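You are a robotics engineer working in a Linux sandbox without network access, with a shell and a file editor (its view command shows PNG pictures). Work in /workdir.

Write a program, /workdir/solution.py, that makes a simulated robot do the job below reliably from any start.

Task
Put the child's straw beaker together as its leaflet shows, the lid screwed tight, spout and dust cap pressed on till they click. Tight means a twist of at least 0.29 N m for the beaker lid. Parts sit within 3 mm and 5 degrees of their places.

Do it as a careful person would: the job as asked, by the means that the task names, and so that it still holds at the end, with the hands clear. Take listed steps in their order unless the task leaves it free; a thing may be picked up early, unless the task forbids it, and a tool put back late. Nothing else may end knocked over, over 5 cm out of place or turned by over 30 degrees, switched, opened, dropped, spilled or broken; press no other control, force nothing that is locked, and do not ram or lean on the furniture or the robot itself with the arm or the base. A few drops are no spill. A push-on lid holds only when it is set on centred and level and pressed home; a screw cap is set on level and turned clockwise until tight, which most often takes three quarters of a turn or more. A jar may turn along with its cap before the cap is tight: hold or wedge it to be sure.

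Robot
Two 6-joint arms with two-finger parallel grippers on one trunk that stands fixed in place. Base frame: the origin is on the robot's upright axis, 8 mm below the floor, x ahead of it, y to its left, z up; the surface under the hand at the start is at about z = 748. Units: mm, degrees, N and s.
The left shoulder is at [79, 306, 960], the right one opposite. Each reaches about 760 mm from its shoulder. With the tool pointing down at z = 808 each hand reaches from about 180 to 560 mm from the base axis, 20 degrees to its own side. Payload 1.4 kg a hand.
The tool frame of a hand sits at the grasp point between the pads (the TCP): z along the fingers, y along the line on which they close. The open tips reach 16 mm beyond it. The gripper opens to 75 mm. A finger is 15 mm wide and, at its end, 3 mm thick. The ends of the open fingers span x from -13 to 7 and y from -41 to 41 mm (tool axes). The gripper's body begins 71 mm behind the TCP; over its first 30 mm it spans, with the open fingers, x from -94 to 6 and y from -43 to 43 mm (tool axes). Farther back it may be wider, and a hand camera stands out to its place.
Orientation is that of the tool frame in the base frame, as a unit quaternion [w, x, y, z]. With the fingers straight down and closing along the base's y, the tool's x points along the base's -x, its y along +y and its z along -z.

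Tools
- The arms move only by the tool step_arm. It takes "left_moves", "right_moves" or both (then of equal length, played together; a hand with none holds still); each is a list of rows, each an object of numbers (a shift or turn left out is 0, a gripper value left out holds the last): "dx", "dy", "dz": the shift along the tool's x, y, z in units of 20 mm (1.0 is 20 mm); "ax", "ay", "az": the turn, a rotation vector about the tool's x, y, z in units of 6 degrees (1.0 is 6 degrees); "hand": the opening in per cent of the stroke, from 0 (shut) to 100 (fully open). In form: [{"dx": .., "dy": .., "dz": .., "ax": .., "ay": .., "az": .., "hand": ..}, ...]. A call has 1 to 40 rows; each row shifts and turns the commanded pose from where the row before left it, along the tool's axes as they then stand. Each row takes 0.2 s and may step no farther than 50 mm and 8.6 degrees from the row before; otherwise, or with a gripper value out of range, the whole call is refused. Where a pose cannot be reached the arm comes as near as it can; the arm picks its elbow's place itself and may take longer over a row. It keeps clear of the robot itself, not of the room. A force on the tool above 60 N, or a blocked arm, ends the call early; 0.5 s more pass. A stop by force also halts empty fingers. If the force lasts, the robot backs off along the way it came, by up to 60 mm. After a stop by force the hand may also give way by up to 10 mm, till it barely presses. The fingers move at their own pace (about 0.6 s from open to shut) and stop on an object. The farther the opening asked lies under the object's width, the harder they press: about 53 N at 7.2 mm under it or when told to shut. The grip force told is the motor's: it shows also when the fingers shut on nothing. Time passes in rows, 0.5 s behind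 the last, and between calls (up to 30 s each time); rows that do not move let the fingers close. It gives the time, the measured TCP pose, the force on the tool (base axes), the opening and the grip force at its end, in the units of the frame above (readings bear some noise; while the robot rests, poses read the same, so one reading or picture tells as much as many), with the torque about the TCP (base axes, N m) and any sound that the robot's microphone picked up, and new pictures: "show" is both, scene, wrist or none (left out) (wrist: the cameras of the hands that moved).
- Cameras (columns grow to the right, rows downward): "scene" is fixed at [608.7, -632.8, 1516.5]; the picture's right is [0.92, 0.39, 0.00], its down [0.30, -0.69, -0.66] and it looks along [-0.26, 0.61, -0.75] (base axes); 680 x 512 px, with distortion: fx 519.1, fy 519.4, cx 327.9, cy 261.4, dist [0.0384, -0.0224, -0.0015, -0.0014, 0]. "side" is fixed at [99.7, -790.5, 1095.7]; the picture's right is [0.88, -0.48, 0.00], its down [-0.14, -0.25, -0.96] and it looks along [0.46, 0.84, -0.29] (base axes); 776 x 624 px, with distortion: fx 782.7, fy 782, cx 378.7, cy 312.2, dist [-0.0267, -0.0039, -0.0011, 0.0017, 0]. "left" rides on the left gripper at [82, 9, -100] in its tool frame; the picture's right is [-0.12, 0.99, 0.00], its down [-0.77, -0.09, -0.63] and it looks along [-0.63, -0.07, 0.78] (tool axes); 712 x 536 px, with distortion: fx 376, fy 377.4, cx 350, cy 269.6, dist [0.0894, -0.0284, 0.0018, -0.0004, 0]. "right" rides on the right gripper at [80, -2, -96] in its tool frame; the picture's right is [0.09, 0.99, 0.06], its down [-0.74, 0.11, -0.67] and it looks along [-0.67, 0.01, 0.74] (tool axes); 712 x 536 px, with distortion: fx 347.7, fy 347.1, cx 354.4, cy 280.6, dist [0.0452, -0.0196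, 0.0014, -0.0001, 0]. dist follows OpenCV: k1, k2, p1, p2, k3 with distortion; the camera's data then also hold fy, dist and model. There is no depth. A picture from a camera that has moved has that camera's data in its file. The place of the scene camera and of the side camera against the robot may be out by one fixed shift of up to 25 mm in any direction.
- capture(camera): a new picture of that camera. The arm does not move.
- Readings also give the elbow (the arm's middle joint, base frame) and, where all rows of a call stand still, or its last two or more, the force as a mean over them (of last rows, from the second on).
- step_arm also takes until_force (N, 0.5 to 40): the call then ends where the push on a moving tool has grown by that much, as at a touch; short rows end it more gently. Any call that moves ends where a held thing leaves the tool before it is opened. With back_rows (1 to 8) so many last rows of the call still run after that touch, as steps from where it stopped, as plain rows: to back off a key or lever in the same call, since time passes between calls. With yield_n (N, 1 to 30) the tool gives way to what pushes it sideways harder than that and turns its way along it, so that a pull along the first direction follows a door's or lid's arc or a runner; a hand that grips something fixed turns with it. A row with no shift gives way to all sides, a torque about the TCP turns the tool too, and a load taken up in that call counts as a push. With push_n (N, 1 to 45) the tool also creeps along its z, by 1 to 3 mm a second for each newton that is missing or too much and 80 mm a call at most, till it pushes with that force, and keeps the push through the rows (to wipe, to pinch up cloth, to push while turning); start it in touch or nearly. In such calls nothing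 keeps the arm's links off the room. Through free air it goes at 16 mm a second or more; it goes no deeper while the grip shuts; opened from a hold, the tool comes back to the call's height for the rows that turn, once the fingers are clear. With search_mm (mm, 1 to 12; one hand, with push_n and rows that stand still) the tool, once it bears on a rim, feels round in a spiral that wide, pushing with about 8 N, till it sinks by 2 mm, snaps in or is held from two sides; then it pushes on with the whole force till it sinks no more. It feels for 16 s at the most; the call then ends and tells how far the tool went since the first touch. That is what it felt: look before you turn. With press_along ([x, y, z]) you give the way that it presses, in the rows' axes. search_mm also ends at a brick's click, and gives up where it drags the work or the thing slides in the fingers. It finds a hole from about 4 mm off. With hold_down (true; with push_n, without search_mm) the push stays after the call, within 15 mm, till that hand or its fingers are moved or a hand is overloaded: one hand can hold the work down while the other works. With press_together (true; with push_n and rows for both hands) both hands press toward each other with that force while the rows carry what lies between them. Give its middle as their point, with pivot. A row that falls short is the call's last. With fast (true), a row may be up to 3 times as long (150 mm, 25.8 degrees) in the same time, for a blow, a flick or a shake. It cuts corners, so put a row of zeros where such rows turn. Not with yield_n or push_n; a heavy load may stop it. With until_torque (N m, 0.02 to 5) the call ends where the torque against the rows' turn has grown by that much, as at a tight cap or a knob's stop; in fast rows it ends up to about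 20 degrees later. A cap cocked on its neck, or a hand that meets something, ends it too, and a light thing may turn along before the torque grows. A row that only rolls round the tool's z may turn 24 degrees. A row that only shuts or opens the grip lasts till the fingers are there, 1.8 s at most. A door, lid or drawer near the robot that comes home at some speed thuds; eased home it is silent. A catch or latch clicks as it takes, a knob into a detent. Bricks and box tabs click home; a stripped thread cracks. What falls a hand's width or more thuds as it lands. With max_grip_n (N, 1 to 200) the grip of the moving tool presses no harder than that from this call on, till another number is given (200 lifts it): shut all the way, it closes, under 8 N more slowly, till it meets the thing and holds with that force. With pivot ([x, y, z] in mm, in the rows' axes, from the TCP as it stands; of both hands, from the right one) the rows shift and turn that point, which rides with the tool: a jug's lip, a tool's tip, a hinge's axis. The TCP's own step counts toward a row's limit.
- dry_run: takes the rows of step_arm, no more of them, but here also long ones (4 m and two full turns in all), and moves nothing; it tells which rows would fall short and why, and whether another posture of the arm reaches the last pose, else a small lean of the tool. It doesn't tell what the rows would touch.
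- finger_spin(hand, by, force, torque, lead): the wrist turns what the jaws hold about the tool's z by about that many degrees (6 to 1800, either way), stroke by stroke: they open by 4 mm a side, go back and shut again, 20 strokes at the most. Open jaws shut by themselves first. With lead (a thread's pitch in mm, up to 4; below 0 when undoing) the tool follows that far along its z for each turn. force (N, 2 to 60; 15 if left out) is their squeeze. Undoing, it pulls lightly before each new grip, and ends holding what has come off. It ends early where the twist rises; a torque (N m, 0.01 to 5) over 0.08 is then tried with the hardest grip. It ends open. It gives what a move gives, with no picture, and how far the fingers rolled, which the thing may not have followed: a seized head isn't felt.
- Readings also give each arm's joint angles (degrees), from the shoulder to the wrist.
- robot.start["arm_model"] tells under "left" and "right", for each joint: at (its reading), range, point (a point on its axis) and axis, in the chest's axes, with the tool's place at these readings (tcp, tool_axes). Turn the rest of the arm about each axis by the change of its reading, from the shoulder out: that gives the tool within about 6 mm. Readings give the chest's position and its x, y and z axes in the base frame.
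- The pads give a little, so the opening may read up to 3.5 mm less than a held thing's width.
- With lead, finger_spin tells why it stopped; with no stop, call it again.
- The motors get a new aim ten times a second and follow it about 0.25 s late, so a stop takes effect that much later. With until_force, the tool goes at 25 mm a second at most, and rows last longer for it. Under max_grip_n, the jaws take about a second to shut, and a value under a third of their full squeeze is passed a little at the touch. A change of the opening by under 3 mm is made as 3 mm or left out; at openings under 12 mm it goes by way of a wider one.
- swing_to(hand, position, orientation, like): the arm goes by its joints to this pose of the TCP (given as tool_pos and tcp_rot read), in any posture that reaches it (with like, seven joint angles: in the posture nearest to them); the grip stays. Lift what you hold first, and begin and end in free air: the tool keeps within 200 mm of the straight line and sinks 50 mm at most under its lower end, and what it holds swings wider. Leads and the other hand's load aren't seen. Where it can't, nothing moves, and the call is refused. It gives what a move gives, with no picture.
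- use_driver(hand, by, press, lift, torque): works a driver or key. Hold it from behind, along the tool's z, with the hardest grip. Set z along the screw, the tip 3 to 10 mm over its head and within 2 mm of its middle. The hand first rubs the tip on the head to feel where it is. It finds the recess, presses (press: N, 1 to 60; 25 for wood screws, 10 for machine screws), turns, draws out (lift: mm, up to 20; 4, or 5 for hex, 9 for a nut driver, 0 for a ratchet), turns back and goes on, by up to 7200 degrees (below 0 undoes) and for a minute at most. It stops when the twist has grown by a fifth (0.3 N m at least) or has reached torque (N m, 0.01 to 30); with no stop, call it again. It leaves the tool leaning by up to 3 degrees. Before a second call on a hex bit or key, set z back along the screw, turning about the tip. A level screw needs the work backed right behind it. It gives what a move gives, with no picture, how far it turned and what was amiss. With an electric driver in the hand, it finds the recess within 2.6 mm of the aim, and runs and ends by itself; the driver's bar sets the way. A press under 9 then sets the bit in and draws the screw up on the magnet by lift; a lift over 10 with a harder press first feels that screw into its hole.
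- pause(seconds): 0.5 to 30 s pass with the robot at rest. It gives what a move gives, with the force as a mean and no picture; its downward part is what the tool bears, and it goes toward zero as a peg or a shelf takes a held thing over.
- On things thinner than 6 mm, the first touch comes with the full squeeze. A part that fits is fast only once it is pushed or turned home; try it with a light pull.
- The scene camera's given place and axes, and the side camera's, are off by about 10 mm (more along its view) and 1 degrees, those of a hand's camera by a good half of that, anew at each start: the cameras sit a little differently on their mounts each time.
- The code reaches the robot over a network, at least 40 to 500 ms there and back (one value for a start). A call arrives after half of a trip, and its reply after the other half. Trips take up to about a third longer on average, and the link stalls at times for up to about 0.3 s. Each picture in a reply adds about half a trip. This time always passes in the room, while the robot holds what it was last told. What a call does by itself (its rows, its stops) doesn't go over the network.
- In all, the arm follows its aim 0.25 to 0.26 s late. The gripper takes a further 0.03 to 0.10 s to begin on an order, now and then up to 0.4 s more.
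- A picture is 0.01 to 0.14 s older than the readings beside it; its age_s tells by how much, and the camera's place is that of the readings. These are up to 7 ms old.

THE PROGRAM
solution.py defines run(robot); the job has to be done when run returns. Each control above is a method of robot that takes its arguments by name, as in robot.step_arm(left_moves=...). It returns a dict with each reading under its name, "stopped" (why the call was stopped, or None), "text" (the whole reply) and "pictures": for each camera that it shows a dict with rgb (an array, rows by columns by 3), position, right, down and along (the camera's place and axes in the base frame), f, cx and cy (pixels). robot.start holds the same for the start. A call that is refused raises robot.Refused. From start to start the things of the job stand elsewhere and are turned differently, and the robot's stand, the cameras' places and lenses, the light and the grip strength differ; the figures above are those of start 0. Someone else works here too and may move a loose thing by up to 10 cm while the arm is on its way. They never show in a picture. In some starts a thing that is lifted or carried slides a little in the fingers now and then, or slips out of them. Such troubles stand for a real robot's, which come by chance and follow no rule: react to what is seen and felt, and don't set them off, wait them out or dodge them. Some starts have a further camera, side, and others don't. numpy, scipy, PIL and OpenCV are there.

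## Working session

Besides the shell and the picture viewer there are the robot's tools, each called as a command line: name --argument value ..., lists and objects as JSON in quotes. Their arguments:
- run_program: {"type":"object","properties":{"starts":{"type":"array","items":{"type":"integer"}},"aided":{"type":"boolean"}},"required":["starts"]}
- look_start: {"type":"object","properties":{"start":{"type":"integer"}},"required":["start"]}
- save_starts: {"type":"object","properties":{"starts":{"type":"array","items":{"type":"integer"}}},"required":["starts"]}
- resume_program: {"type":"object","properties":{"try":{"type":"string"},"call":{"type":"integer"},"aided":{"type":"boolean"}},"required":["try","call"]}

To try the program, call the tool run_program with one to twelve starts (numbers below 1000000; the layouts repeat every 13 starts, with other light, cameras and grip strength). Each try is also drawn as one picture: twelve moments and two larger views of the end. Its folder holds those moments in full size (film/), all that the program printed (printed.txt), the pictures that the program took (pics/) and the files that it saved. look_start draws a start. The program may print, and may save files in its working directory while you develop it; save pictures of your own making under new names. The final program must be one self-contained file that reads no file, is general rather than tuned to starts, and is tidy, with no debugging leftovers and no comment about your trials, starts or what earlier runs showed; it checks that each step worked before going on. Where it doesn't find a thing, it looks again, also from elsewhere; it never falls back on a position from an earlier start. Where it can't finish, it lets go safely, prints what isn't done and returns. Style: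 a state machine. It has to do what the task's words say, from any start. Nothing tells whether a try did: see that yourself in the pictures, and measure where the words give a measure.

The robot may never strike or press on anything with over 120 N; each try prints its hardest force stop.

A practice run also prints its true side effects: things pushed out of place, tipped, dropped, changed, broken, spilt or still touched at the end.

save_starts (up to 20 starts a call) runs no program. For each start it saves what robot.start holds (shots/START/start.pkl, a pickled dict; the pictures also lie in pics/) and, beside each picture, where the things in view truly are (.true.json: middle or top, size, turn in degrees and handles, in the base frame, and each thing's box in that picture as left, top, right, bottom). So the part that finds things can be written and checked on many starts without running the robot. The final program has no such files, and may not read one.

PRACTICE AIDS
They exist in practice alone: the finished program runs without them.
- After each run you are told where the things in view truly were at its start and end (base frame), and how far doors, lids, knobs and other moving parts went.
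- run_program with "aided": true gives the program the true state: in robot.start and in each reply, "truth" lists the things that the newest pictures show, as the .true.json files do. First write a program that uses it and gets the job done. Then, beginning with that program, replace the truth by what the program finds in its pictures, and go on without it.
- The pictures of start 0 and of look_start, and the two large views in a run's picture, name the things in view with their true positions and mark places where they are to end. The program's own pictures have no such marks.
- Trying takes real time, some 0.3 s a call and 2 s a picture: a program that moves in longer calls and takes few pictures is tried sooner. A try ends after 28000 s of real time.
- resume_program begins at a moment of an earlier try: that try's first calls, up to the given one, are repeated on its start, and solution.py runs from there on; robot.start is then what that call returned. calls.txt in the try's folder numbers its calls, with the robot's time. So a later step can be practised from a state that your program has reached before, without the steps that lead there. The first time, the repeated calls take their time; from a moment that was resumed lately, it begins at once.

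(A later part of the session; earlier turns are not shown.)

```bash
cd /workdir && wc -l src/*.py dev/*.py && cat dev/cfg.json && cat dev/exp.py && cat dev/h.py
```

```text
   305 src/a_geometry.py
   345 src/b_shapes.py
   278 src/c_vision.py
   145 src/d_arm.py
   256 src/e_world.py
   211 src/f_planning.py
   326 src/g_job.py
    23 dev/a1.py
    12 dev/a2.py
    19 dev/a3.py
    19 dev/a4.py
    16 dev/a5.py
    46 dev/a6.py
    26 dev/a7.py
    52 dev/a8.py
    24 dev/a9.py
    55 dev/ba.py
     5 dev/build.py
    24 dev/col.py
     5 dev/conv.py
    24 dev/crops.py
    42 dev/e1.py
    69 dev/e2.py
    29 dev/e3.py
    24 dev/e4.py
   206 dev/eng.py
    19 dev/exp.py
    22 dev/f1.py
    19 dev/f2.py
    69 dev/h.py
    34 dev/kin.py
    22 dev/lg.py
    13 dev/lst.py
    15 dev/mont.py
    15 dev/old.py
     7 dev/plot.py
  1866 dev/sol.py
    33 dev/sv.py
    16 dev/t.py
     3 dev/x.py
  4739 total
{"from":"/workdir/runs/013_start11/ck356_CHOOSE.pk","exp":"/workdir/dev/exp.py","n":500}
J=JOB;a=J.arm;w=J.world;b=J.body;lid=w.parts[4];o=w.partner(a)
np.set_printoptions(precision=2)
a.read(PX.pause(seconds=1));a.aim=a.joints
lid.move(J.seat(lid));assert w.track(b,[w.view(a.name)])
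J.go_home(o)
a.held=b;a.grip=inv(a.tool)@b.pose
a.glide(shift(25*Z)@a.tool);assert w.track_held(a,w.view(a.name))
q,G=J.meeting(a,a.grip);J.travel(a,q);print(q/DEG,b.pose[:3,3],o.calibration.joints(b.pose@G)/DEG)
J.travel(o,o.calibration.joints(b.pose@G@BACK))
assert w.track(b,[w.view(o.name)],(12,12,12))
T=b.pose@G;o.glide(T);o.settle(o.calibration.joints(T),(2,2));o.close(60)
def st(t):
    a.read(PX.last);z=o.tool[:3,2]
    print(t,round(o.joints[5]/DEG,1),round(a.joints[5]/DEG,1),round(o.moment@z,2),round(a.moment@z,2),o.force,o.opening)
st('closed');note(State.TIGHTEN);T=o.tool
for k in range(30):
    o.send(o.calibration.joints(T@turn(Z,(3*k+np.array([1,2,3]))*DEG)));st(3*k+3)
    if abs(o.moment@o.tool[:3,2])>1.6: break
print(tru('body','lid'))


# ---- development harness ----
import pickle, os, json, sys, time as _t
np.set_printoptions(precision=1, suppress=True, linewidth=170)
CFG = json.load(open('/workdir/dev/cfg.json'))
class Proxy:
    def __init__(s, robot): s.r = robot; s.start = robot.start; s.Refused = robot.Refused; s.n = 0; s.t = 0; s.log = open('log.pkl', 'wb'); s.keep('start', {}, robot.start)
    def keep(s, k, kw, r):
        q = dict(r); q['pictures'] = {c: {a: b for a, b in p.items() if a != 'rgb'} for c, p in (r.get('pictures') or {}).items()}
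        pickle.dump((s.n, k, kw, q), s.log); s.log.flush(); s.last = r
    def __getattr__(s, k):
        if k.startswith('__'): raise AttributeError(k)
        def f(**kw):
            s.n += 1; r = getattr(s.r, k)(**kw); s.t = r.get('time', s.t); s.keep(k, kw, r)
            x = {a: b for a, b in r.items() if not a.startswith(('left_', 'right_', 'chest', 'left joints', 'right joints')) and a not in ('time', 'text', 'pictures', 'truth', 'taken') and b is not None}
            x.pop('stopped', 0)
            if x: print('   !', s.n, str(x)[:260])
            return r
        return f
def _draw(v, things, others, k=2):
    im = cv2.resize(v.rgb[..., ::-1], None, fx=k, fy=k, interpolation=cv2.INTER_CUBIC); U = []
    for th in things:
        for u in (v.project(v.edges(th, others)[0]) + .5) * k - .5: cv2.circle(im, (int(u[0] * 16), int(u[1] * 16)), 16, (255, 0, 255), -1, cv2.LINE_AA, 4); U.append(u)
    if U:
        lo = np.maximum(np.min(U, 0) - 40 * k, 0).astype(int); hi = (np.max(U, 0) + 40 * k).astype(int); im = im[lo[1]:hi[1], lo[0]:hi[0]]
    return im
NT = [0]
def TRACE(kind, *a):
    if kind == 'find': return
    if kind in ('track', 'compare'):
        th, views, merit = a[:3]; NT[0] += 1; w = JOB.world
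        for i, v in enumerate(views):
            cv2.imwrite(f't{PX.n:03d}_{kind[0]}{th.model.name.split()[-1][:3]}{i}.jpg', _draw(v, [th] + th.load + ([w.body] + w.body.load) * (kind == 'compare'), w.things))
        if not CFG.get('quiet') or np.min(merit) < .6: print(f'     {PX.n} {kind} {th.model.name}', ' '.join(f'{m:.2f}' for m in np.ravel(merit)), offset(th.pose, a[3]) / leeway(1, 1) if kind == 'track' else '')
    else: print(f'    {PX.n} {kind}', *[x / leeway(1, 1) if np.shape(x) == (6,) else round(x, 2) if isinstance(x, float) else x for x in a])
class Pk(pickle.Pickler):
    def persistent_id(s, o):
        if isinstance(o, Proxy): return 'PX'
        if isinstance(o, (Model, type)):
            for k, v in globals().items():
                if v is o: return k
class Un(pickle.Unpickler):
    def persistent_load(s, k): return globals()[k]
def tru(*names):
    r = PX.capture(camera='scene'); T = {t['name']: t for t in r.get('truth', [])}
    return '; '.join(f"{k.split()[-1]} {t['centre']} {t['yaw']} {t['tilt']}" + ''.join(f' {a}={b}' for a, b in t.items() if a not in ('name', 'centre', 'yaw', 'tilt', 'size', 'box', 'foot_top_z')) for n in names for k, t in T.items() if k.endswith(n))
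def begin(robot):
    global PX, JOB
    PX = Proxy(robot)
    if CFG.get('from'):
        JOB, name, PX.n = Un(open(CFG['from'], 'rb')).load()
        for a in JOB.arms: a.__dict__.setdefault('push', 0.)
        PX.n = CFG.get('n', PX.n); return State[CFG.get('state', name)]
    JOB = Job(PX); return State.SURVEY
def note(state):
    with open(f'ck{PX.n:03d}_{state.name}.pk', 'wb') as f: Pk(f).dump((JOB, state.name, PX.n))
    p = JOB.plan
    print(f'== {PX.n} t={PX.t:.0f} {state.name}', *((JOB.part.model.name, p.arm.name, f'cost {p.cost:.0f} pitch {tilt(p.tool @ DOWN) / DEG:.0f} open {p.opening:.0f}', (p.arm.calibration.joints(JOB.part.pose @ p.tool) / DEG).round()) if state is State.PICK else ()), flush=True)
def run(robot):
    state = begin(robot)
    if CFG.get('exp'): return exec(open(CFG['exp']).read(), globals())
    for i in range(CFG.get('states', 999)):
        note(state)
        if state is State.END: break
        if len(JOB.body.load) >= CFG.get('load', 99): break
        try: state = getattr(JOB, state.name.lower())()
        except Setback as e: print('SETBACK', e); break
    else: note(state)
```

```bash
cd /workdir && cat src/g_job.py
```

```text
# ------------------------------------------------------------------------------------------------
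# The job
# ------------------------------------------------------------------------------------------------

HOVER = 8.0
HEADINGS = turn(Z, np.arange(0, 360, 15) * DEG)
# The left hand's poses for looking over the table: x, y, z, heading, lean, sway and opening.
LOOKOUTS = ((290, 400, 1000, 0, -10, 0, 75), (270, 230, 1000, 0, -15, 0, 0),
            (330, 150, 1020, -35, 5, 0, 0), (420, 170, 980, -10, 10, 25, 75),
            (450, 300, 1000, 0, 15, 0, 0), (420, 420, 990, -60, 0, -15, 0),
            (380, 200, 1000, 50, 0, 10, 37), (330, 330, 1050, 0, 10, 0, 0))


class State(enum.Enum):
    SURVEY = enum.auto()    # calibrate the arms and find everything
    CHOOSE = enum.auto()    # take the leaflet's next part and plan for it
    PICK = enum.auto()
    PUT_DOWN = enum.auto()  # put what is held on the table, nearer or another way up
    SET_ON = enum.auto()    # put what is held on the beaker
    SCREW = enum.auto()
    TIGHTEN = enum.auto()
    PRESS = enum.auto()
    CHECK = enum.auto()     # see that the part sits in its place
    RECOVER = enum.auto()   # after a setback: let go, draw back and look again
    GIVE_UP = enum.auto()
    END = enum.auto()


class Job:
    """The state machine. Each state is a method that gives the next state."""

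    def __init__(self, robot):
        self.arms = [Arm(robot, name) for name in SIDES]
        self.world = World(robot, self.arms)
        self.body = self.world.body
        self.part = self.plan = self.places = None

    @property
    def arm(self):
        return self.plan.arm

    def travel(self, arm, joints):
        for stop in Planner(self.world, arm).route(joints):
            arm.travel(stop)

    def go_home(self, arm):
        if np.abs(self.world.home(arm) - arm.joints).max() > 8 * DEG:
            self.travel(arm, self.world.home(arm))
        if not arm.held and arm.opening < STROKE - 3:
            arm.open()

    def seat(self, part, above=0.0):
        return self.body.pose @ shift((part.model.seat * part.scale + above) * Z)

    def survey(self):
        world, views = self.world, []
        for arm in self.arms:
            world.find_bracket(arm)
            arm.travel(world.home(arm))
        for arm in self.arms:
            for x, y, z, heading, lean, sway, opening in LOOKOUTS:
                tool = (shift([x, y * arm.side, z]) @ turn(Z, heading * arm.side * DEG)
                        @ turn(Y, -lean * DEG) @ turn(X, -sway * arm.side * DEG) @ DOWN)
                arm.travel(arm.calibration.joints(tool).clip(JOINT_LOW, JOINT_HIGH))
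                arm.open(opening)
                views.append(world.view(arm.name))
            arm.travel(world.home(arm))
            arm.open()
        views += world.fixed_views()
        if not world.calibrate(views):
            raise Setback("the boards aren't seen")
        world.find_leaflet(views)
        for part in sorted(world.parts, key=lambda part: part.model.colour == "white"):
            world.find(part, views)
        things = [thing for thing in world.things if thing is not world.leaflet]
        unknowns = views + things + [world.table] + [arm.calibration for arm in self.arms]
        fit(views, things, unknowns, world.things, (2, 1, 1))
        return State.CHOOSE

    def free_spots(self, thing, apart):
        """Places on the bare table between the boards, with the distance to the nearest thing."""
        world = self.world
        points = np.vstack([place(t.pose, t.cloud) for t in world.things if t is not thing])
        rim = ConvexHull(np.vstack([place(t.pose, t.cloud)[:, :2] for t in world.boards])).equations
        spots = grid(MAP_X, MAP_Y, [world.table.height])
        spots = spots[(spots[:, :2] @ rim[:, :2].T + rim[:, 2]).max(1) < -35]
        spots = spots[cKDTree(points[:, :2]).query(spots[:, :2])[0] > apart]
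        tall = points[points[:, 2] > world.table.height + 30]
        return spots, cKDTree(tall[:, :2]).query(spots[:, :2])[0]

    def work_spot(self):
        """Where the beaker should stand: within both arms' reach, and well within one's."""
        spots, room = self.free_spots(self.body, 40)
        radii = np.sort([norm((spots - arm.calibration.root[:3, 3])[:, :2], axis=1)
                         for arm in self.arms], 0)
        costs = 3 * np.maximum(radii[0], 410) + radii[1] - 3 * np.minimum(room, 110)
        return spots[costs.argmin()]

    def plan_pick(self, thing, poses, lift):
        plans = [Planner(self.world, arm, [thing], self.world.home(self.world.partner(arm)))
                 .pick(thing, poses, lift) for arm in self.arms]
        return min(plans, key=lambda plan: plan.cost)

    def choose(self):
        left = [part for part in self.world.parts[1:] if part not in self.body.load]
        if not left:
            return State.END
        if not self.body.load and norm(self.work_spot() - self.body.pose[:3, 3]) > 25:
            self.part, self.places, self.lift = self.body, shift(self.work_spot()) @ HEADINGS, 25
        else:
            self.part, model = left[0], left[0].model
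            self.places = self.seat(self.part, model.drop) @ HEADINGS
            self.lift = self.top() + 20 - self.places[0, 2, 3]
        self.plan = self.plan_pick(self.part, self.places, self.lift)
        if np.isinf(self.plan.cost):
            raise Setback(f"the {self.part.model.name} can't be reached")
        return State.PICK

    def top(self):
        return max(place(t.pose, t.cloud)[:, 2].max() for t in [self.body] + self.body.load)

    def pick(self):
        world, arm, part, plan = self.world, self.arm, self.part, self.plan
        self.go_home(world.partner(arm))
        arm.open()
        self.travel(arm, arm.calibration.joints(part.pose @ plan.tool @ BACK))
        if not world.track(part, [world.view(arm.name)]):
            raise Setback(f"the {part.model.name} isn't where it was")
        arm.open(plan.opening)
        arm.glide(part.pose @ plan.tool)
        if part.model is SEAL:
            arm.settle(arm.calibration.joints(part.pose @ plan.tool), (2, 0.8))
        TRACE("grasp", offset(inv(part.pose @ plan.tool) @ arm.tool, np.eye(4)))
        arm.close(part.model.squeeze)
        TRACE("width", arm.opening, plan.width)
        if not -8 < arm.opening - plan.width < 3:
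            raise Setback(f"the fingers missed the {part.model.name}")
        grip = inv(arm.tool) @ part.pose
        arm.held, arm.grip = part, shift(-Y * (grip @ plan.tool)[1, 3]) @ grip
        arm.glide(shift(25 * Z) @ arm.tool)
        if not world.track_held(arm, world.view(arm.name)):
            raise Setback(f"the {part.model.name} isn't seen in the fingers")
        return State.PUT_DOWN if part is self.body else State.SET_ON

    def placement(self):
        planner = Planner(self.world, self.arm)
        cost, pose = planner.placement(inv(self.arm.grip), self.plan.opening, self.places, self.lift)
        if pose is None:
            raise Setback(f"the {self.part.model.name} can't be put in its place as it is held")
        return pose

    @staticmethod
    def release(arm, opening=STROKE):
        for width in (arm.opening + 3, arm.opening + 7, opening):
            arm.open(width)

    def let_go(self, arm, opening=STROKE):
        self.release(arm, opening)
        arm.glide(arm.tool @ BACK)

    def put_down(self):
        arm = self.arm
        tool = self.placement() @ inv(arm.grip)
        self.travel(arm, arm.calibration.joints(shift(self.lift * Z) @ tool))
        arm.glide(shift(-2 * Z) @ tool, 3)
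        self.let_go(arm, self.plan.opening)
        if not self.world.track(self.part, [self.world.view(arm.name)]):
            raise Setback(f"the {self.part.model.name} isn't where it was put")
        return State.CHOOSE

    def aligned(self, height):
        """The tool's pose that has the held part on the beaker's axis, at a height over its foot."""
        part, axis = self.part.pose, self.body.pose[:3, 2]
        return (shift(self.body.pose[:3, 3] + height * axis) @ swing(part[:3, 2], axis)
                @ shift(-part[:3, 3]) @ self.arm.tool)

    def measure(self):
        """Looks with both hands' cameras; gives the held part's pose in the beaker's frame."""
        world, arm = self.world, self.arm
        views = [world.view(arm.name), world.view(world.partner(arm).name)]
        if not world.track_held(arm, views[0]):
            raise Setback(f"the {self.part.model.name} isn't seen in the fingers")
        if not (world.track(self.body, views[:1], (6, 6, 3)) and world.compare(self.part, views)):
            raise Setback("the beaker isn't where it was")
        arm.grip = inv(arm.tool) @ self.part.pose
        relative = inv(self.body.pose) @ self.part.pose
        TRACE("relative", relative[:3, 3] - Z * self.part.model.entry * self.part.scale, relative[:2, 2] / DEG)
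        return relative

    def set_on(self):
        world, arm, part = self.world, self.arm, self.part
        entry = part.model.entry * part.scale
        tool = shift(self.lift * Z) @ self.placement() @ inv(arm.grip)
        above, watcher = arm.calibration.joints(tool), world.partner(arm)
        sight = (tool @ arm.calibration.mount)[:3, 3] - self.body.middle
        mouth = place(self.body.pose, grid((-25, 0, 25), (-25, 0, 25), (50, 90, 110, 130)))
        lookout = Planner(world, watcher, partner_joints=above).lookout(
            mouth, [part, self.body] + self.body.load, sight, 20)
        self.travel(watcher, lookout)
        self.travel(arm, above)
        self.measure()
        for attempt in range(6):
            self.hover(entry)
            if self.enter(entry):
                break
            arm.dip(-HOVER)
            self.measure()
        else:
            raise Setback(f"the {part.model.name} doesn't go on")
        tool = self.aligned(part.model.seat * part.scale + part.model.drop)
        if arm.tool[2, 3] > tool[2, 3] + 3:
            arm.glide(tool, 3)
            self.measure()
        self.let_go(arm, self.plan.opening)
        return State.CHECK

    def hover(self, entry):
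        """Brings the held part to where a dip takes it through its entry."""
        arm, play = self.arm, self.part.model.play
        for correction in range(6):
            joints = arm.calibration.joints(self.aligned(entry), arm.sense)
            joints = joints + SHOULDER * HOVER / arm.tip(joints)[1][2]
            miss = arm.miss(joints)
            TRACE("miss", miss)
            if correction and (miss < (play, 3.5)).all():
                break
            if norm(miss) > 5:
                arm.glide(arm.calibration.tool(joints))
            arm.settle(joints, (0.7 * play, 2.5))
            self.measure()

    def enter(self, entry):
        """Dips the held part; gives whether it has gone past its entry."""
        height = self.body.local(self.part.pose[:3, 3])[2] * self.part.scale - entry
        for attempt in range(2):
            self.arm.dip(height + 5)
            relative = self.measure()
            height = relative[2, 3] - entry
            if norm(relative[:2, 3]) > 2.5 or height < -2:
                break
        return norm(relative[:2, 3]) < 2.5 and height < -2

    def roll(self, arm, tool, angle, step, push=0.0, **options):
        """Turns the tool clockwise about its own axis, from a pose on."""
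        angles = np.linspace(0, angle, int(abs(angle) / step) + 2)[1:]
        return arm.follow(arm.calibration.joints(tool @ turn(Z, angles)), push, **options)

    def over(self, part, height, rolls):
        """The arm that best holds its tool upright on a part's axis, rolling; and the first pose."""
        local = turn(Z, np.arange(0, 360, 5) * DEG) @ shift(height * Z) @ DOWN @ shift(-PAD)
        best = []
        for arm in self.arms:
            joints = arm.calibration.joints(part.pose @ local[:, None] @ turn(Z, rolls))
            above = arm.calibration.joints(part.pose @ local @ BACK)
            costs = strain(joints).max(1) + strain(above) + np.abs(joints - np.pi / 2)[:, 0, 2]
            best.append((costs.min(), arm, local[costs.argmin()]))
        cost, arm, tool = min(best, key=lambda option: option[0])
        if np.isinf(cost):
            raise Setback("the beaker stands too far away")
        return arm, tool

    def screw(self):
        world, lid = self.world, self.part
        arm, local = self.over(lid, 13, np.linspace(0, 180, 7) * DEG)
        tool = lid.pose @ local
        self.go_home(world.partner(arm))
        arm.open()
        self.travel(arm, arm.calibration.joints(tool @ BACK))
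        for stroke in range(4):
            if not world.track(self.body, [world.view(arm.name)]):
                raise Setback("the beaker isn't where it was")
            tool = shift((lid.pose @ local - tool)[:3, 3]) @ tool
            arm.glide(tool)
            arm.settle(arm.calibration.joints(tool), (1.5, 2))
            arm.close(60)
            arm.press(25)
            self.roll(arm, tool, 180 * DEG, 6 * DEG, 25)
            arm.press(0)
            self.release(arm)
            self.roll(arm, arm.tool, -180 * DEG, 8 * DEG)
        arm.glide(arm.tool @ BACK)
        world.track(self.body, [world.view(arm.name)])
        lid.move(self.seat(lid))
        return State.TIGHTEN

    def meeting(self, arm, grip):
        """Where one hand can hold the beaker level by its lid while the other turns its foot."""
        helper = self.world.partner(arm)
        options = grid(span(80, 40) + 360, span(120, 60), self.world.table.height + np.array([140, 180, 240]),
                       (span(30, 15) - 90 * arm.side) * DEG)
        beakers = (shift(options[:, :3]) @ turn(Z, options[:, 3]) @ turn(Y, -np.pi / 2)
                   @ shift(-50 * Z))[:, None] @ HEADINGS
        holds = arm.calibration.joints(beakers @ inv(grip))
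        grasps = beakers @ shift(16 * Z - PAD)
        turns = helper.calibration.joints(grasps[:, :, None] @ [BACK, *turn(Z, [0, 45 * DEG, 90 * DEG])])
        costs = [strain(holds) + 5 * np.abs(holds[..., 4:]).sum(-1),
                 (strain(turns) + 5 * np.abs(turns[..., 4:]).sum(-1)).max(-1)]
        mine, other = [cost.argmin(1) for cost in costs]
        planners = [Planner(self.world, a, [self.body], self.world.home(self.world.partner(a)))
                    for a in (arm, helper)]

        def surcharge(i):
            rooms = [planners[1].room(joints, STROKE) for joints in turns[i, other[i]]]
            return crowding(min(planners[0].room(holds[i, mine[i]], STROKE, True), *rooms), 15, 35)

        cost, i = cheapest(costs[0].min(1) + costs[1].min(1) + options[:, 2] / 10, surcharge)
        if i is None:
            raise Setback("the hands can't meet")
        return holds[i, mine[i]], inv(beakers[i, mine[i]]) @ grasps[i, other[i]]

    def check(self):
        world, part = self.world, self.part
        views = [world.view(self.arm.name), world.view(world.partner(self.arm).name)]
        part.move(shift(-part.model.drop * Z) @ part.pose)
        self.body.load.append(part)
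        world.track(self.body, views[:1])
        self.body.load.remove(part)
        part.assume(part.pose, leeway(3, 3))
        world.compare(part, views)
        relative = inv(self.seat(part)) @ part.pose
        TRACE("seated", relative[:3, 3], relative[:2, 2] / DEG)
        self.body.load.append(part)
        part.carrier = self.body
        return State.CHOOSE
```

```bash
cd /workdir && cat src/d_arm.py
```

```text
# ------------------------------------------------------------------------------------------------
# Arms
# ------------------------------------------------------------------------------------------------

STROKE = 75.0
ROW_KEYS, ROW_UNITS = ("dx", "dy", "dz", "ax", "ay", "az"), leeway(20, 6)
SHOULDER = np.eye(6)[1]


class Setback(Exception):
    """A step didn't work out. The job looks again and goes on from what it sees."""


class Arm:
    """One arm: its readings, the aim of its motors, what it holds and the calls that move it.

    grip is the held thing's pose in the tool's frame, sense the way that each joint last moved.
    """

    FRICTION = DEG * np.array([.3, .85, .85, .55, .45, .45])
    STIFFNESS = 1000 * np.array([80, 75, 75, 9, 9, 9])  # N mm a radian

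    def __init__(self, robot, name):
        self.robot, self.name, self.side = robot, name, SIDES[name]
        bracket = inv(self.read_pose(robot.start)) @ camera_pose(robot.start["pictures"][name])
        self.calibration = Calibration(self.side, bracket)
        self.held = self.grip = None
        self.sense = np.zeros(6)
        self.read(robot.start)
        self.aim = self.goal = self.joints
        self.push = 0.0

    def read_pose(self, reply):
        rotation = Rotation.from_quat(np.roll(reply[self.name + "_tcp_rot"], -1))
        return shift(reply[self.name + "_tool_pos"]) @ turn(rotation.as_rotvec())

    def read(self, reply):
        self.joints = solve_joints(inv(self.calibration.root) @ self.read_pose(reply))
        self.opening = reply[self.name + "_width"]
        self.force = np.array(reply.get(self.name + "_mean force", reply[self.name + "_ft_force"]))
        self.moment = np.array(reply[self.name + "_moment"])
        if self.held:
            self.held.move(self.tool @ self.grip)

    @property
    def tool(self):
        return self.calibration.tool(self.joints, self.sense)

    def hand(self):
        return Thing(hand_model(round(self.opening)), pose=self.tool)

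    def play(self, rows, **options):
        """Plays rows until they end or the robot stops them, and gives the last reply."""
        for first in range(0, len(rows), 40):
            reply = self.robot.step_arm(**{self.name + "_moves": rows[first:first + 40]}, **options)
            self.read(reply)
            if reply["stopped"] or "out of reach" in reply["text"]:
                self.aim, self.push = self.joints, 0.0
                if "torque grew" in reply["text"]:
                    break
                raise Setback(f"the {self.name} arm stopped: {reply['stopped'] or 'out of reach'}")
        return reply

    def send(self, aims, **options):
        """Takes the motors' aim through these joint angles, a row for each where that can be."""
        poses = chain(np.vstack([self.aim, aims]))[:, 6]
        poses = np.vstack([poses[:1]] + [straight(start, end, 48, 8.4 * DEG)
                                         for start, end in zip(poses, poses[1:])])
        steps = [offset(step, np.eye(4)) / ROW_UNITS for step in inv(poses[:-1]) @ poses[1:]]
        self.aim = aims[-1]
        return self.play([dict(zip(ROW_KEYS, step.tolist())) for step in steps], **options)

    def wind_up(self, joints, push):
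        """How far the motors' aim must lie beyond the joints to push straight down at the TCP."""
        frames = self.calibration.frames(joints)
        return -push * joint_slopes(frames, frames[6, :3, 3])[2] / self.STIFFNESS

    def follow(self, path, push=0.0, **options):
        """Follows a path of joint angles, while the push on the work goes over to the one given.

        A joint trails its aim by its friction, so the aim leads. In the end it is taken back,
        or else the next jolt would let the joints creep on.
        """
        aims, lead = [], np.zeros(6)
        steps = np.diff(np.vstack([self.goal if self.push else self.joints, path]), axis=0)
        for joints, step, force in zip(path, steps, np.linspace(self.push, push, len(path) + 1)[1:]):
            lead = np.clip(lead + 4 * step, -self.FRICTION, self.FRICTION)
            self.sense = np.clip(self.sense + step / (0.15 * DEG), -1, 1)
            aims.append(joints + lead + self.wind_up(joints, force))
        self.goal, self.push = path[-1], push
        return self.send(aims + 3 * aims[-1:] + [aims[-1] - lead], **options)

    def press(self, push):
        """Eases the push over to a new one, with the tool in its place."""
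        count = int(abs(push - self.push) / 4) + 1
        return self.follow([self.goal if self.push else self.joints] * count, push)

    def travel(self, joints):
        """Goes through free air, easing in and out. The aim then lies within the friction."""
        count = int(np.abs(joints - self.joints) @ [1, 1, 0.7, 0.5, 0.5, 0.5] / (8 * DEG)) + 3
        shares = (1 - np.cos(np.linspace(0, np.pi, count + 1)[1:])) / 2
        self.follow(self.joints + shares[:, None] * (joints - self.joints))
        self.aim = self.joints + np.clip(self.aim - self.joints, -self.FRICTION, self.FRICTION)

    def glide(self, tool, step=5.0):
        """Moves the tool straight to a pose nearby."""
        path = self.calibration.joints(straight(self.tool, tool, step, step * 0.6 * DEG))
        self.follow(path.clip(JOINT_LOW - DEG, JOINT_HIGH + DEG))

    def tip(self, joints):
        """Where the held thing's foot, or else the TCP, is; and how the shoulder moves it."""
        frames = self.calibration.frames(joints, self.sense)
        point = (frames[6] @ self.grip if self.held else frames[6])[:3, 3]
        return point, joint_slopes(frames, point)[:3, 1]

    def miss(self, joints):
        """How far the tip is from its place at these joints: beside a dip's way, and in height."""
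        goal, way = self.tip(joints)
        error = self.tip(self.joints)[0] - goal
        return np.array([norm(error - way * error[2] / way[2]), abs(error[2])])

    def settle(self, joints, within):
        """Lands on joint angles nearby, with a dying shake that frees the joints from friction."""
        shake = np.outer(np.r_[np.linspace(3, 1, 8) * ([1, -1] * 4), 0],
                         self.FRICTION * [1, 1, -1, 1, 1, 1])
        self.sense = np.zeros(6)
        for attempt in range(12):
            self.send(joints + shake)
            self.aim = joints + (self.joints - joints) / (2 + attempt / 2)
            if (self.miss(joints) < within).all():
                break

    def dip(self, depth):
        """Lowers the tip by the shoulder alone: the other joints stay stuck, so it can't stray."""
        change = -SHOULDER * depth / self.tip(self.joints)[1][2]
        self.follow(np.linspace(self.joints, self.joints + change, 7)[1:])

    def open(self, opening=STROKE):
        self.held = None
        self.play([{"hand": float(np.clip(100 * opening / STROKE, 0, 100))}])

    def close(self, force):
        self.play([{"hand": 0}, {}, {}], max_grip_n=force)
```

```bash
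cd /workdir && cat src/f_planning.py
```

```text
# ------------------------------------------------------------------------------------------------
# Planning
# ------------------------------------------------------------------------------------------------

PAD = np.array([0.0, 0.0, 8.0])  # the point of the tool that is brought to a grip's middle
BACK = shift(-40 * Z)            # from a grasp to where the tool comes from and goes to
LINK_RADIUS = 45.0
TRUNK = grid(span(75, 15) + 90, span(390, 15), (840, 870, 900))


def joint_margin(joints):
    return np.minimum(joints - JOINT_LOW, JOINT_HIGH - joints).min(-1)


def strain(joints):
    """A cost that grows toward the ends of the joints' range, and is infinite beyond them."""
    margin = joint_margin(joints) / DEG
    return np.where(margin > 1, 2 * np.maximum(10 - margin, 0), np.inf)


def link_beads(frames):
    return beads([frames[1, :3, 3] + 100 * frames[1, :3, 2], *frames[2:5, :3, 3]], 30.0)[0]


def cheapest(costs, surcharge, limit=150):
    """The least of costs[i] + surcharge(i), and its i. Surcharges are reckoned only as needed."""
    best = np.inf, None
    for i in np.argsort(costs)[:limit]:
        if costs[i] >= best[0]:
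            break
        cost = costs[i] + surcharge(i)
        if cost < best[0]:
            best = cost, i
    return best


def crowding(room, least, ample):
    """A cost for having less than ample room, which is infinite under the least."""
    return np.inf if room < least else 40 * max(0.0, (ample - room) / (ample - least)) ** 2


def slant(tool):
    """A cost for a tool that doesn't point straight down."""
    return (tilt(tool @ DOWN) / DEG) ** 2 / 120


def grasps(thing):
    """The tool's poses, in a thing's frame, that take it by a round place; and widths and costs."""
    azimuths, pitches = grid(np.arange(0, 360, 10), span(150, 10)).T * DEG
    tools = turn(Z, azimuths) @ turn(Y, pitches) @ DOWN @ shift(-PAD)
    grips = np.array(thing.model.grips) * thing.scale
    ranks = np.repeat(np.arange(len(grips)), len(tools))
    return (np.vstack([shift([x, 0, height]) @ tools for x, height, _ in grips]),
            grips[ranks, 2], 25 * (ranks > 0))


@dataclass
class Pick:
    """A way to pick a thing up: the tool's pose in its frame, and the fingers' openings."""

    cost: float
    arm: Arm = None
    tool: np.ndarray = None
    width: float = 0.0
    opening: float = STROKE


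class Planner:
    """Finds postures and ways for one arm that keep clear of the things and of the other arm.

    The other arm is taken to stand at partner_joints, if they are given.
    """

    def __init__(self, world, arm, ignore=(), partner_joints=None):
        self.world, self.arm, self.calibration = world, arm, arm.calibration
        ignore = [t for thing in [*ignore, arm.held] if thing for t in [thing] + thing.load]
        self.things = np.vstack([place(thing.pose, thing.cloud) for thing in world.things
                                 if thing not in ignore])
        partner = world.partner(arm)
        frames = partner.calibration.frames(
            partner.joints if partner_joints is None else partner_joints)
        links = link_beads(frames)[:, None] + LINK_RADIUS * unit(grid(*[(-1, 0, 1)] * 3))
        self.partner = Thing(hand_model(round(partner.opening)), pose=frames[6])
        self.robot = np.vstack([TRUNK, links.reshape(-1, 3), place(frames[6], self.partner.cloud)])
        self.tree = cKDTree(np.r_[self.things, self.robot])

    @staticmethod
    def hand_gap(tool, opening, points):
        """How near points come to the hand; its bulky parts count as nearer than they are."""
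        points = place(inv(tool), points)
        points = points[(np.abs(points + 120 * Z) < [200, 160, 240]).all(1)]
        gaps = [block.gap(points).min(initial=100) for block in hand_model(round(opening)).shapes]
        return min(min(gaps[:4]), min(gaps[4:]) - 5)

    def height_over_ground(self, points):
        return (points[:, 2] - self.world.ground(points)).min()

    def load_room(self, thing, pose):
        points = np.vstack([place(pose @ inv(thing.pose) @ t.pose, t.cloud[::7])
                            for t in [thing] + thing.load])
        return min(self.tree.query(points, distance_upper_bound=50)[0].min(),
                   self.height_over_ground(points))

    def room(self, joints, opening, loaded=False):
        """The least distance between the arm and anything else, in this posture."""
        frames = self.calibration.frames(joints)
        tool, blocks = frames[6], hand_model(round(opening)).shapes
        rooms = [self.hand_gap(tool, opening, self.things),
                 self.hand_gap(tool, opening, self.robot) - 45,
                 self.tree.query(link_beads(frames))[0].min() - LINK_RADIUS - 20]
        rooms += [self.height_over_ground(place(tool, block.corners)) - 5 * (i > 3)
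                  for i, block in enumerate(blocks)]
        if loaded and self.arm.held:
            rooms.append(self.load_room(self.arm.held, tool @ self.arm.grip))
        return min(rooms)

    def is_free(self, start, end, wanted):
        """Whether the way between two postures has room, or near its ends as much as they have."""
        count = int(np.abs(end - start).sum() / (3 * DEG)) + 2
        rooms = [self.room(joints, self.arm.opening, True) for joints in (start, end)]
        for i in sorted(range(1, count), key=lambda i: -(i & -i)):
            needed = min(wanted, rooms[0] + 1.5 * (i - 2), rooms[1] + 1.5 * (count - i - 2))
            if self.room(start + (end - start) * i / count, self.arm.opening, True) < needed:
                return False
        return True

    def route(self, goal):
        """Postures through which the arm can travel to the goal."""
        start = self.arm.joints
        lifts = [DEG * np.array([0, -lift, bend, 0, 0, 0])
                 for lift in (0, 8, 16, 30, 45) for bend in (0, lift, -lift / 2)][2:]
        lifts = sorted(itertools.product(lifts, lifts), key=lambda pair: np.abs(pair).sum())
        ways = [[start + first, goal + last] for first, last in lifts]
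        ways += [[way[0], self.world.home(self.arm), way[1]] for way in ways]
        is_free = cache(lambda *leg: self.is_free(np.array(leg[0]), np.array(leg[1]), leg[2]))
        for wanted, way in itertools.product((22, 10), ways):
            stops = [start, *np.clip(way, JOINT_LOW, JOINT_HIGH), goal]
            stops = list(dict.fromkeys(map(tuple, stops)))
            if all(is_free(*leg, wanted) for leg in zip(stops, stops[1:])):
                return np.array(stops[1:])
        raise Setback(f"there is no free way for the {self.arm.name} arm")

    def lookout(self, points, subjects, across=None, elevation=35):
        """A posture from which the camera sees points on some things, if need be across a line."""
        options = grid(np.arange(0, 360, 15) * DEG, np.arange(10, 80, 12) * DEG,
                       (220, 260, 300, 350, 420), np.arange(0, 360, 30) * DEG, span(22, 22) * DEG)
        azimuth, rise, away, roll, pan = options.T
        cameras = (shift(points.mean(0)) @ turn(Z, azimuth) @ turn(Y, np.pi / 2 + rise)
                   @ shift(-away[:, None] * Z) @ turn(Z, roll) @ turn(X, -15 * DEG) @ turn(Y, pan))
        tools = cameras @ inv(self.calibration.mount)
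        joints = self.calibration.joints(tools)
        costs = (strain(joints) + np.abs(rise / DEG - elevation) / 2 + away / 8 + 10 * np.abs(pan)
                 + 2 * np.abs(joints - self.arm.joints).sum(1))
        if across is not None:
            costs += 50 * np.cos(azimuth - np.arctan2(across[1], across[0])) ** 2
        hand, able = hand_model(round(STROKE)), np.isfinite(costs)
        corners = place(tools[able], np.vstack([block.corners for block in hand.shapes[2:]]))
        cramped = (cKDTree(self.robot).query(corners, distance_upper_bound=70)[0] < 70).any(1)
        costs[able] += np.where(cramped, np.inf, 0)
        blockers = [thing for thing in self.world.things if thing not in subjects] + [self.partner]

        def surcharge(i):
            hidden = [thing.hides(cameras[i, :3, 3], points)
                      for thing in blockers + [Thing(hand, pose=tools[i])]]
            return 60 * np.any(hidden, 0).mean() + crowding(self.room(joints[i], STROKE), 15, 35)

        _, best = cheapest(costs, surcharge, 1000)
        if best is None:
            raise Setback(f"the {self.arm.name} hand finds no place to look from")
        return joints[best]

    def reach_costs(self, tools, lift):
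        """What it costs the arm to take these poses, to back off from them and to lift."""
        return slant(tools) + np.max([strain(self.calibration.joints(poses)) for poses in
                                      (tools, tools @ BACK, shift(lift * Z) @ tools)], 0)

    def placement(self, tool, opening, poses, lift):
        """Of some poses for a thing that is held by tool, the best to let it go at, and its cost."""
        tools = poses @ tool
        joints = self.calibration.joints(tools)
        costs = self.reach_costs(tools, lift) + 2 * np.abs(joints[:, 4:]).sum(1)
        cost, best = cheapest(costs, lambda i: crowding(self.room(joints[i], opening), 2, 10), 20)
        return cost, None if best is None else poses[best]

    def pick(self, thing, poses, lift):
        """The best way to pick a thing up so that it can be put at one of the poses."""
        local, widths, costs = grasps(thing)
        tools = thing.pose @ local
        costs = costs + self.reach_costs(tools, 25) + 40 * np.abs(tools[:, 2, 1])
        able = np.isfinite(costs)
        if able.any():
            costs[able] += self.reach_costs(poses @ local[able, None], lift).min(1)
        openings = {}

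        def surcharge(i):
            way = [tools[i] @ shift(-back * Z) for back in (0, 15, 40)]
            trials = []
            for opening in set(np.minimum(widths[i] + [26, 18, 10], STROKE)):
                room = min(min(self.room(self.calibration.joints(tool), opening),
                               self.hand_gap(tool, opening, place(thing.pose, thing.cloud)))
                           for tool in way)
                trials.append((crowding(room, 1.5, 10), -opening))
            cost, openings[i] = np.abs(min(trials))
            if np.isinf(cost) or np.isinf(self.placement(local[i], openings[i], poses, lift)[0]):
                return np.inf
            return cost

        cost, i = cheapest(costs, surcharge)
        return Pick(cost) if i is None else Pick(cost, self.arm, local[i], widths[i], openings[i])
```

resume_program --try "017_start11" --call 500 --aided true

```text
start 11: the program ran to its end; ended at 972 s after 35 calls; force stops 0; side effects: straw cup base is still touched; straw cup lid is still touched; picture: runs/018_start11/film.png
truly, at the start (base frame, mm): straw beaker body middle [468.0, -88.0, 780.0], turned 2.0 degrees; handle ring middle [555.0, 246.0, 764.0], turned 142.0 degrees; fruit strainer middle [394.0, 143.0, 765.0], turned 78.0 degrees; sealing ring middle [439.0, 81.0, 753.0], turned -150.0 degrees; straw middle [515.0, -437.0, 796.0], turned -108.0 degrees; beaker lid middle [388.0, -464.0, 756.0], turned -158.0 degrees; spout middle [563.0, -388.0, 752.0], turned -127.0 degrees; dust cap middle [326.0, -226.0, 756.0], turned -117.0 degrees; straw board middle [482.0, -353.0, 756.0], turned -99.0 degrees; drying board middle [500.0, 136.0, 765.0], turned -93.0 degrees
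truly, at the end (base frame, mm): straw beaker body middle [366.0, -117.0, 971.0], turned -29.0 degrees; handle ring middle [363.0, -122.0, 971.0], turned -52.0 degrees; straw middle [515.0, -437.0, 796.0], turned -108.0 degrees; beaker lid middle [342.0, -157.0, 985.0], turned -5.0 degrees; spout middle [563.0, -388.0, 752.0], turned -127.0 degrees; dust cap middle [326.0, -226.0, 756.0], turned -117.0 degrees; drying board middle [500.0, 136.0, 765.0], turned -93.0 degrees; straw board middle [482.0, -353.0, 756.0], turned -99.0 degrees; beaker leaflet middle [779.0, -160.0, 865.0], turned -96.0 degrees
     502 track beaker body 0.73 [ 2.1   7.08  0.46 -0.06 -0.05 -0.1 ]
     505 track beaker body 0.67 [-0.06  0.04 -0.05  0.05  0.06  2.07]
[ -6.21   0.9  162.69 -78.71  81.   -32.11] [369.86 -70.56 970.96] [-31.85  31.28 116.37 -64.58 -73.74  -8.39]
     510 track beaker body 0.71 [-1.4   1.04  1.45  0.56 -0.19  0.19]
closed -6.1 -29.3 0.0 -0.0 [-0.62  0.45  0.38] 54.9
== 513 t=948 TIGHTEN
3 -4.8 -29.8 -0.33 0.26 [ 0.4 -2.2  0.6] 54.9
6 -2.2 -30.4 -0.36 0.23 [ 1.6 -2.   1.3] 54.9
9 -0.0 -30.8 -0.5 0.42 [ 2.9 -3.1  2.1] 54.9
12 3.0 -31.4 -0.61 0.49 [ 1.7 -2.   1.9] 54.9
15 4.7 -32.2 -0.73 0.57 [ 2.1 -1.7  2.4] 54.9
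18 7.0 -32.5 -0.84 0.7 [ 2.2 -0.5  3.5] 54.9
21 8.9 -33.4 -0.96 0.83 [1.3 0.  3.9] 54.9
24 10.7 -34.0 -1.1 0.92 [1.  0.5 4.4] 54.9
27 14.4 -34.1 -1.18 1.09 [0.8 0.1 6.1] 54.9
30 16.2 -35.1 -1.25 1.15 [ 0.9 -1.7  5.3] 54.9
33 19.2 -35.0 -1.32 1.24 [ 2.7 -1.8  4.7] 54.6
36 22.4 -35.4 -1.46 1.34 [ 1.6 -1.7  4.6] 54.6
39 25.9 -35.6 -1.32 1.27 [ 1.6 -1.8  4.7] 54.6
42 28.8 -35.6 -1.2 1.11 [ 1.2 -1.9  2.9] 54.6
45 32.0 -35.0 -1.17 1.09 [ 1.8 -3.3  4.4] 54.6
48 36.0 -34.6 -1.1 1.03 [ 1.9 -2.4  2. ] 54.6
51 39.7 -34.5 -1.0 0.97 [ 2.7 -2.7  1.7] 54.2
54 42.2 -34.6 -1.18 1.03 [ 2.6 -5.2  1.8] 54.2
57 44.8 -35.6 -1.31 1.14 [ 0.5 -3.7  2.3] 54.2
60 46.7 -35.1 -1.5 1.29 [ 2.5 -5.7  2.5] 54.2
63 48.5 -36.2 -1.7 1.46 [ 2.3 -4.8  5.7] 54.6
body [366.0, -117.0, 971.0] -29.0 73; lid [342.0, -157.0, 985.0] -5.0 73
```

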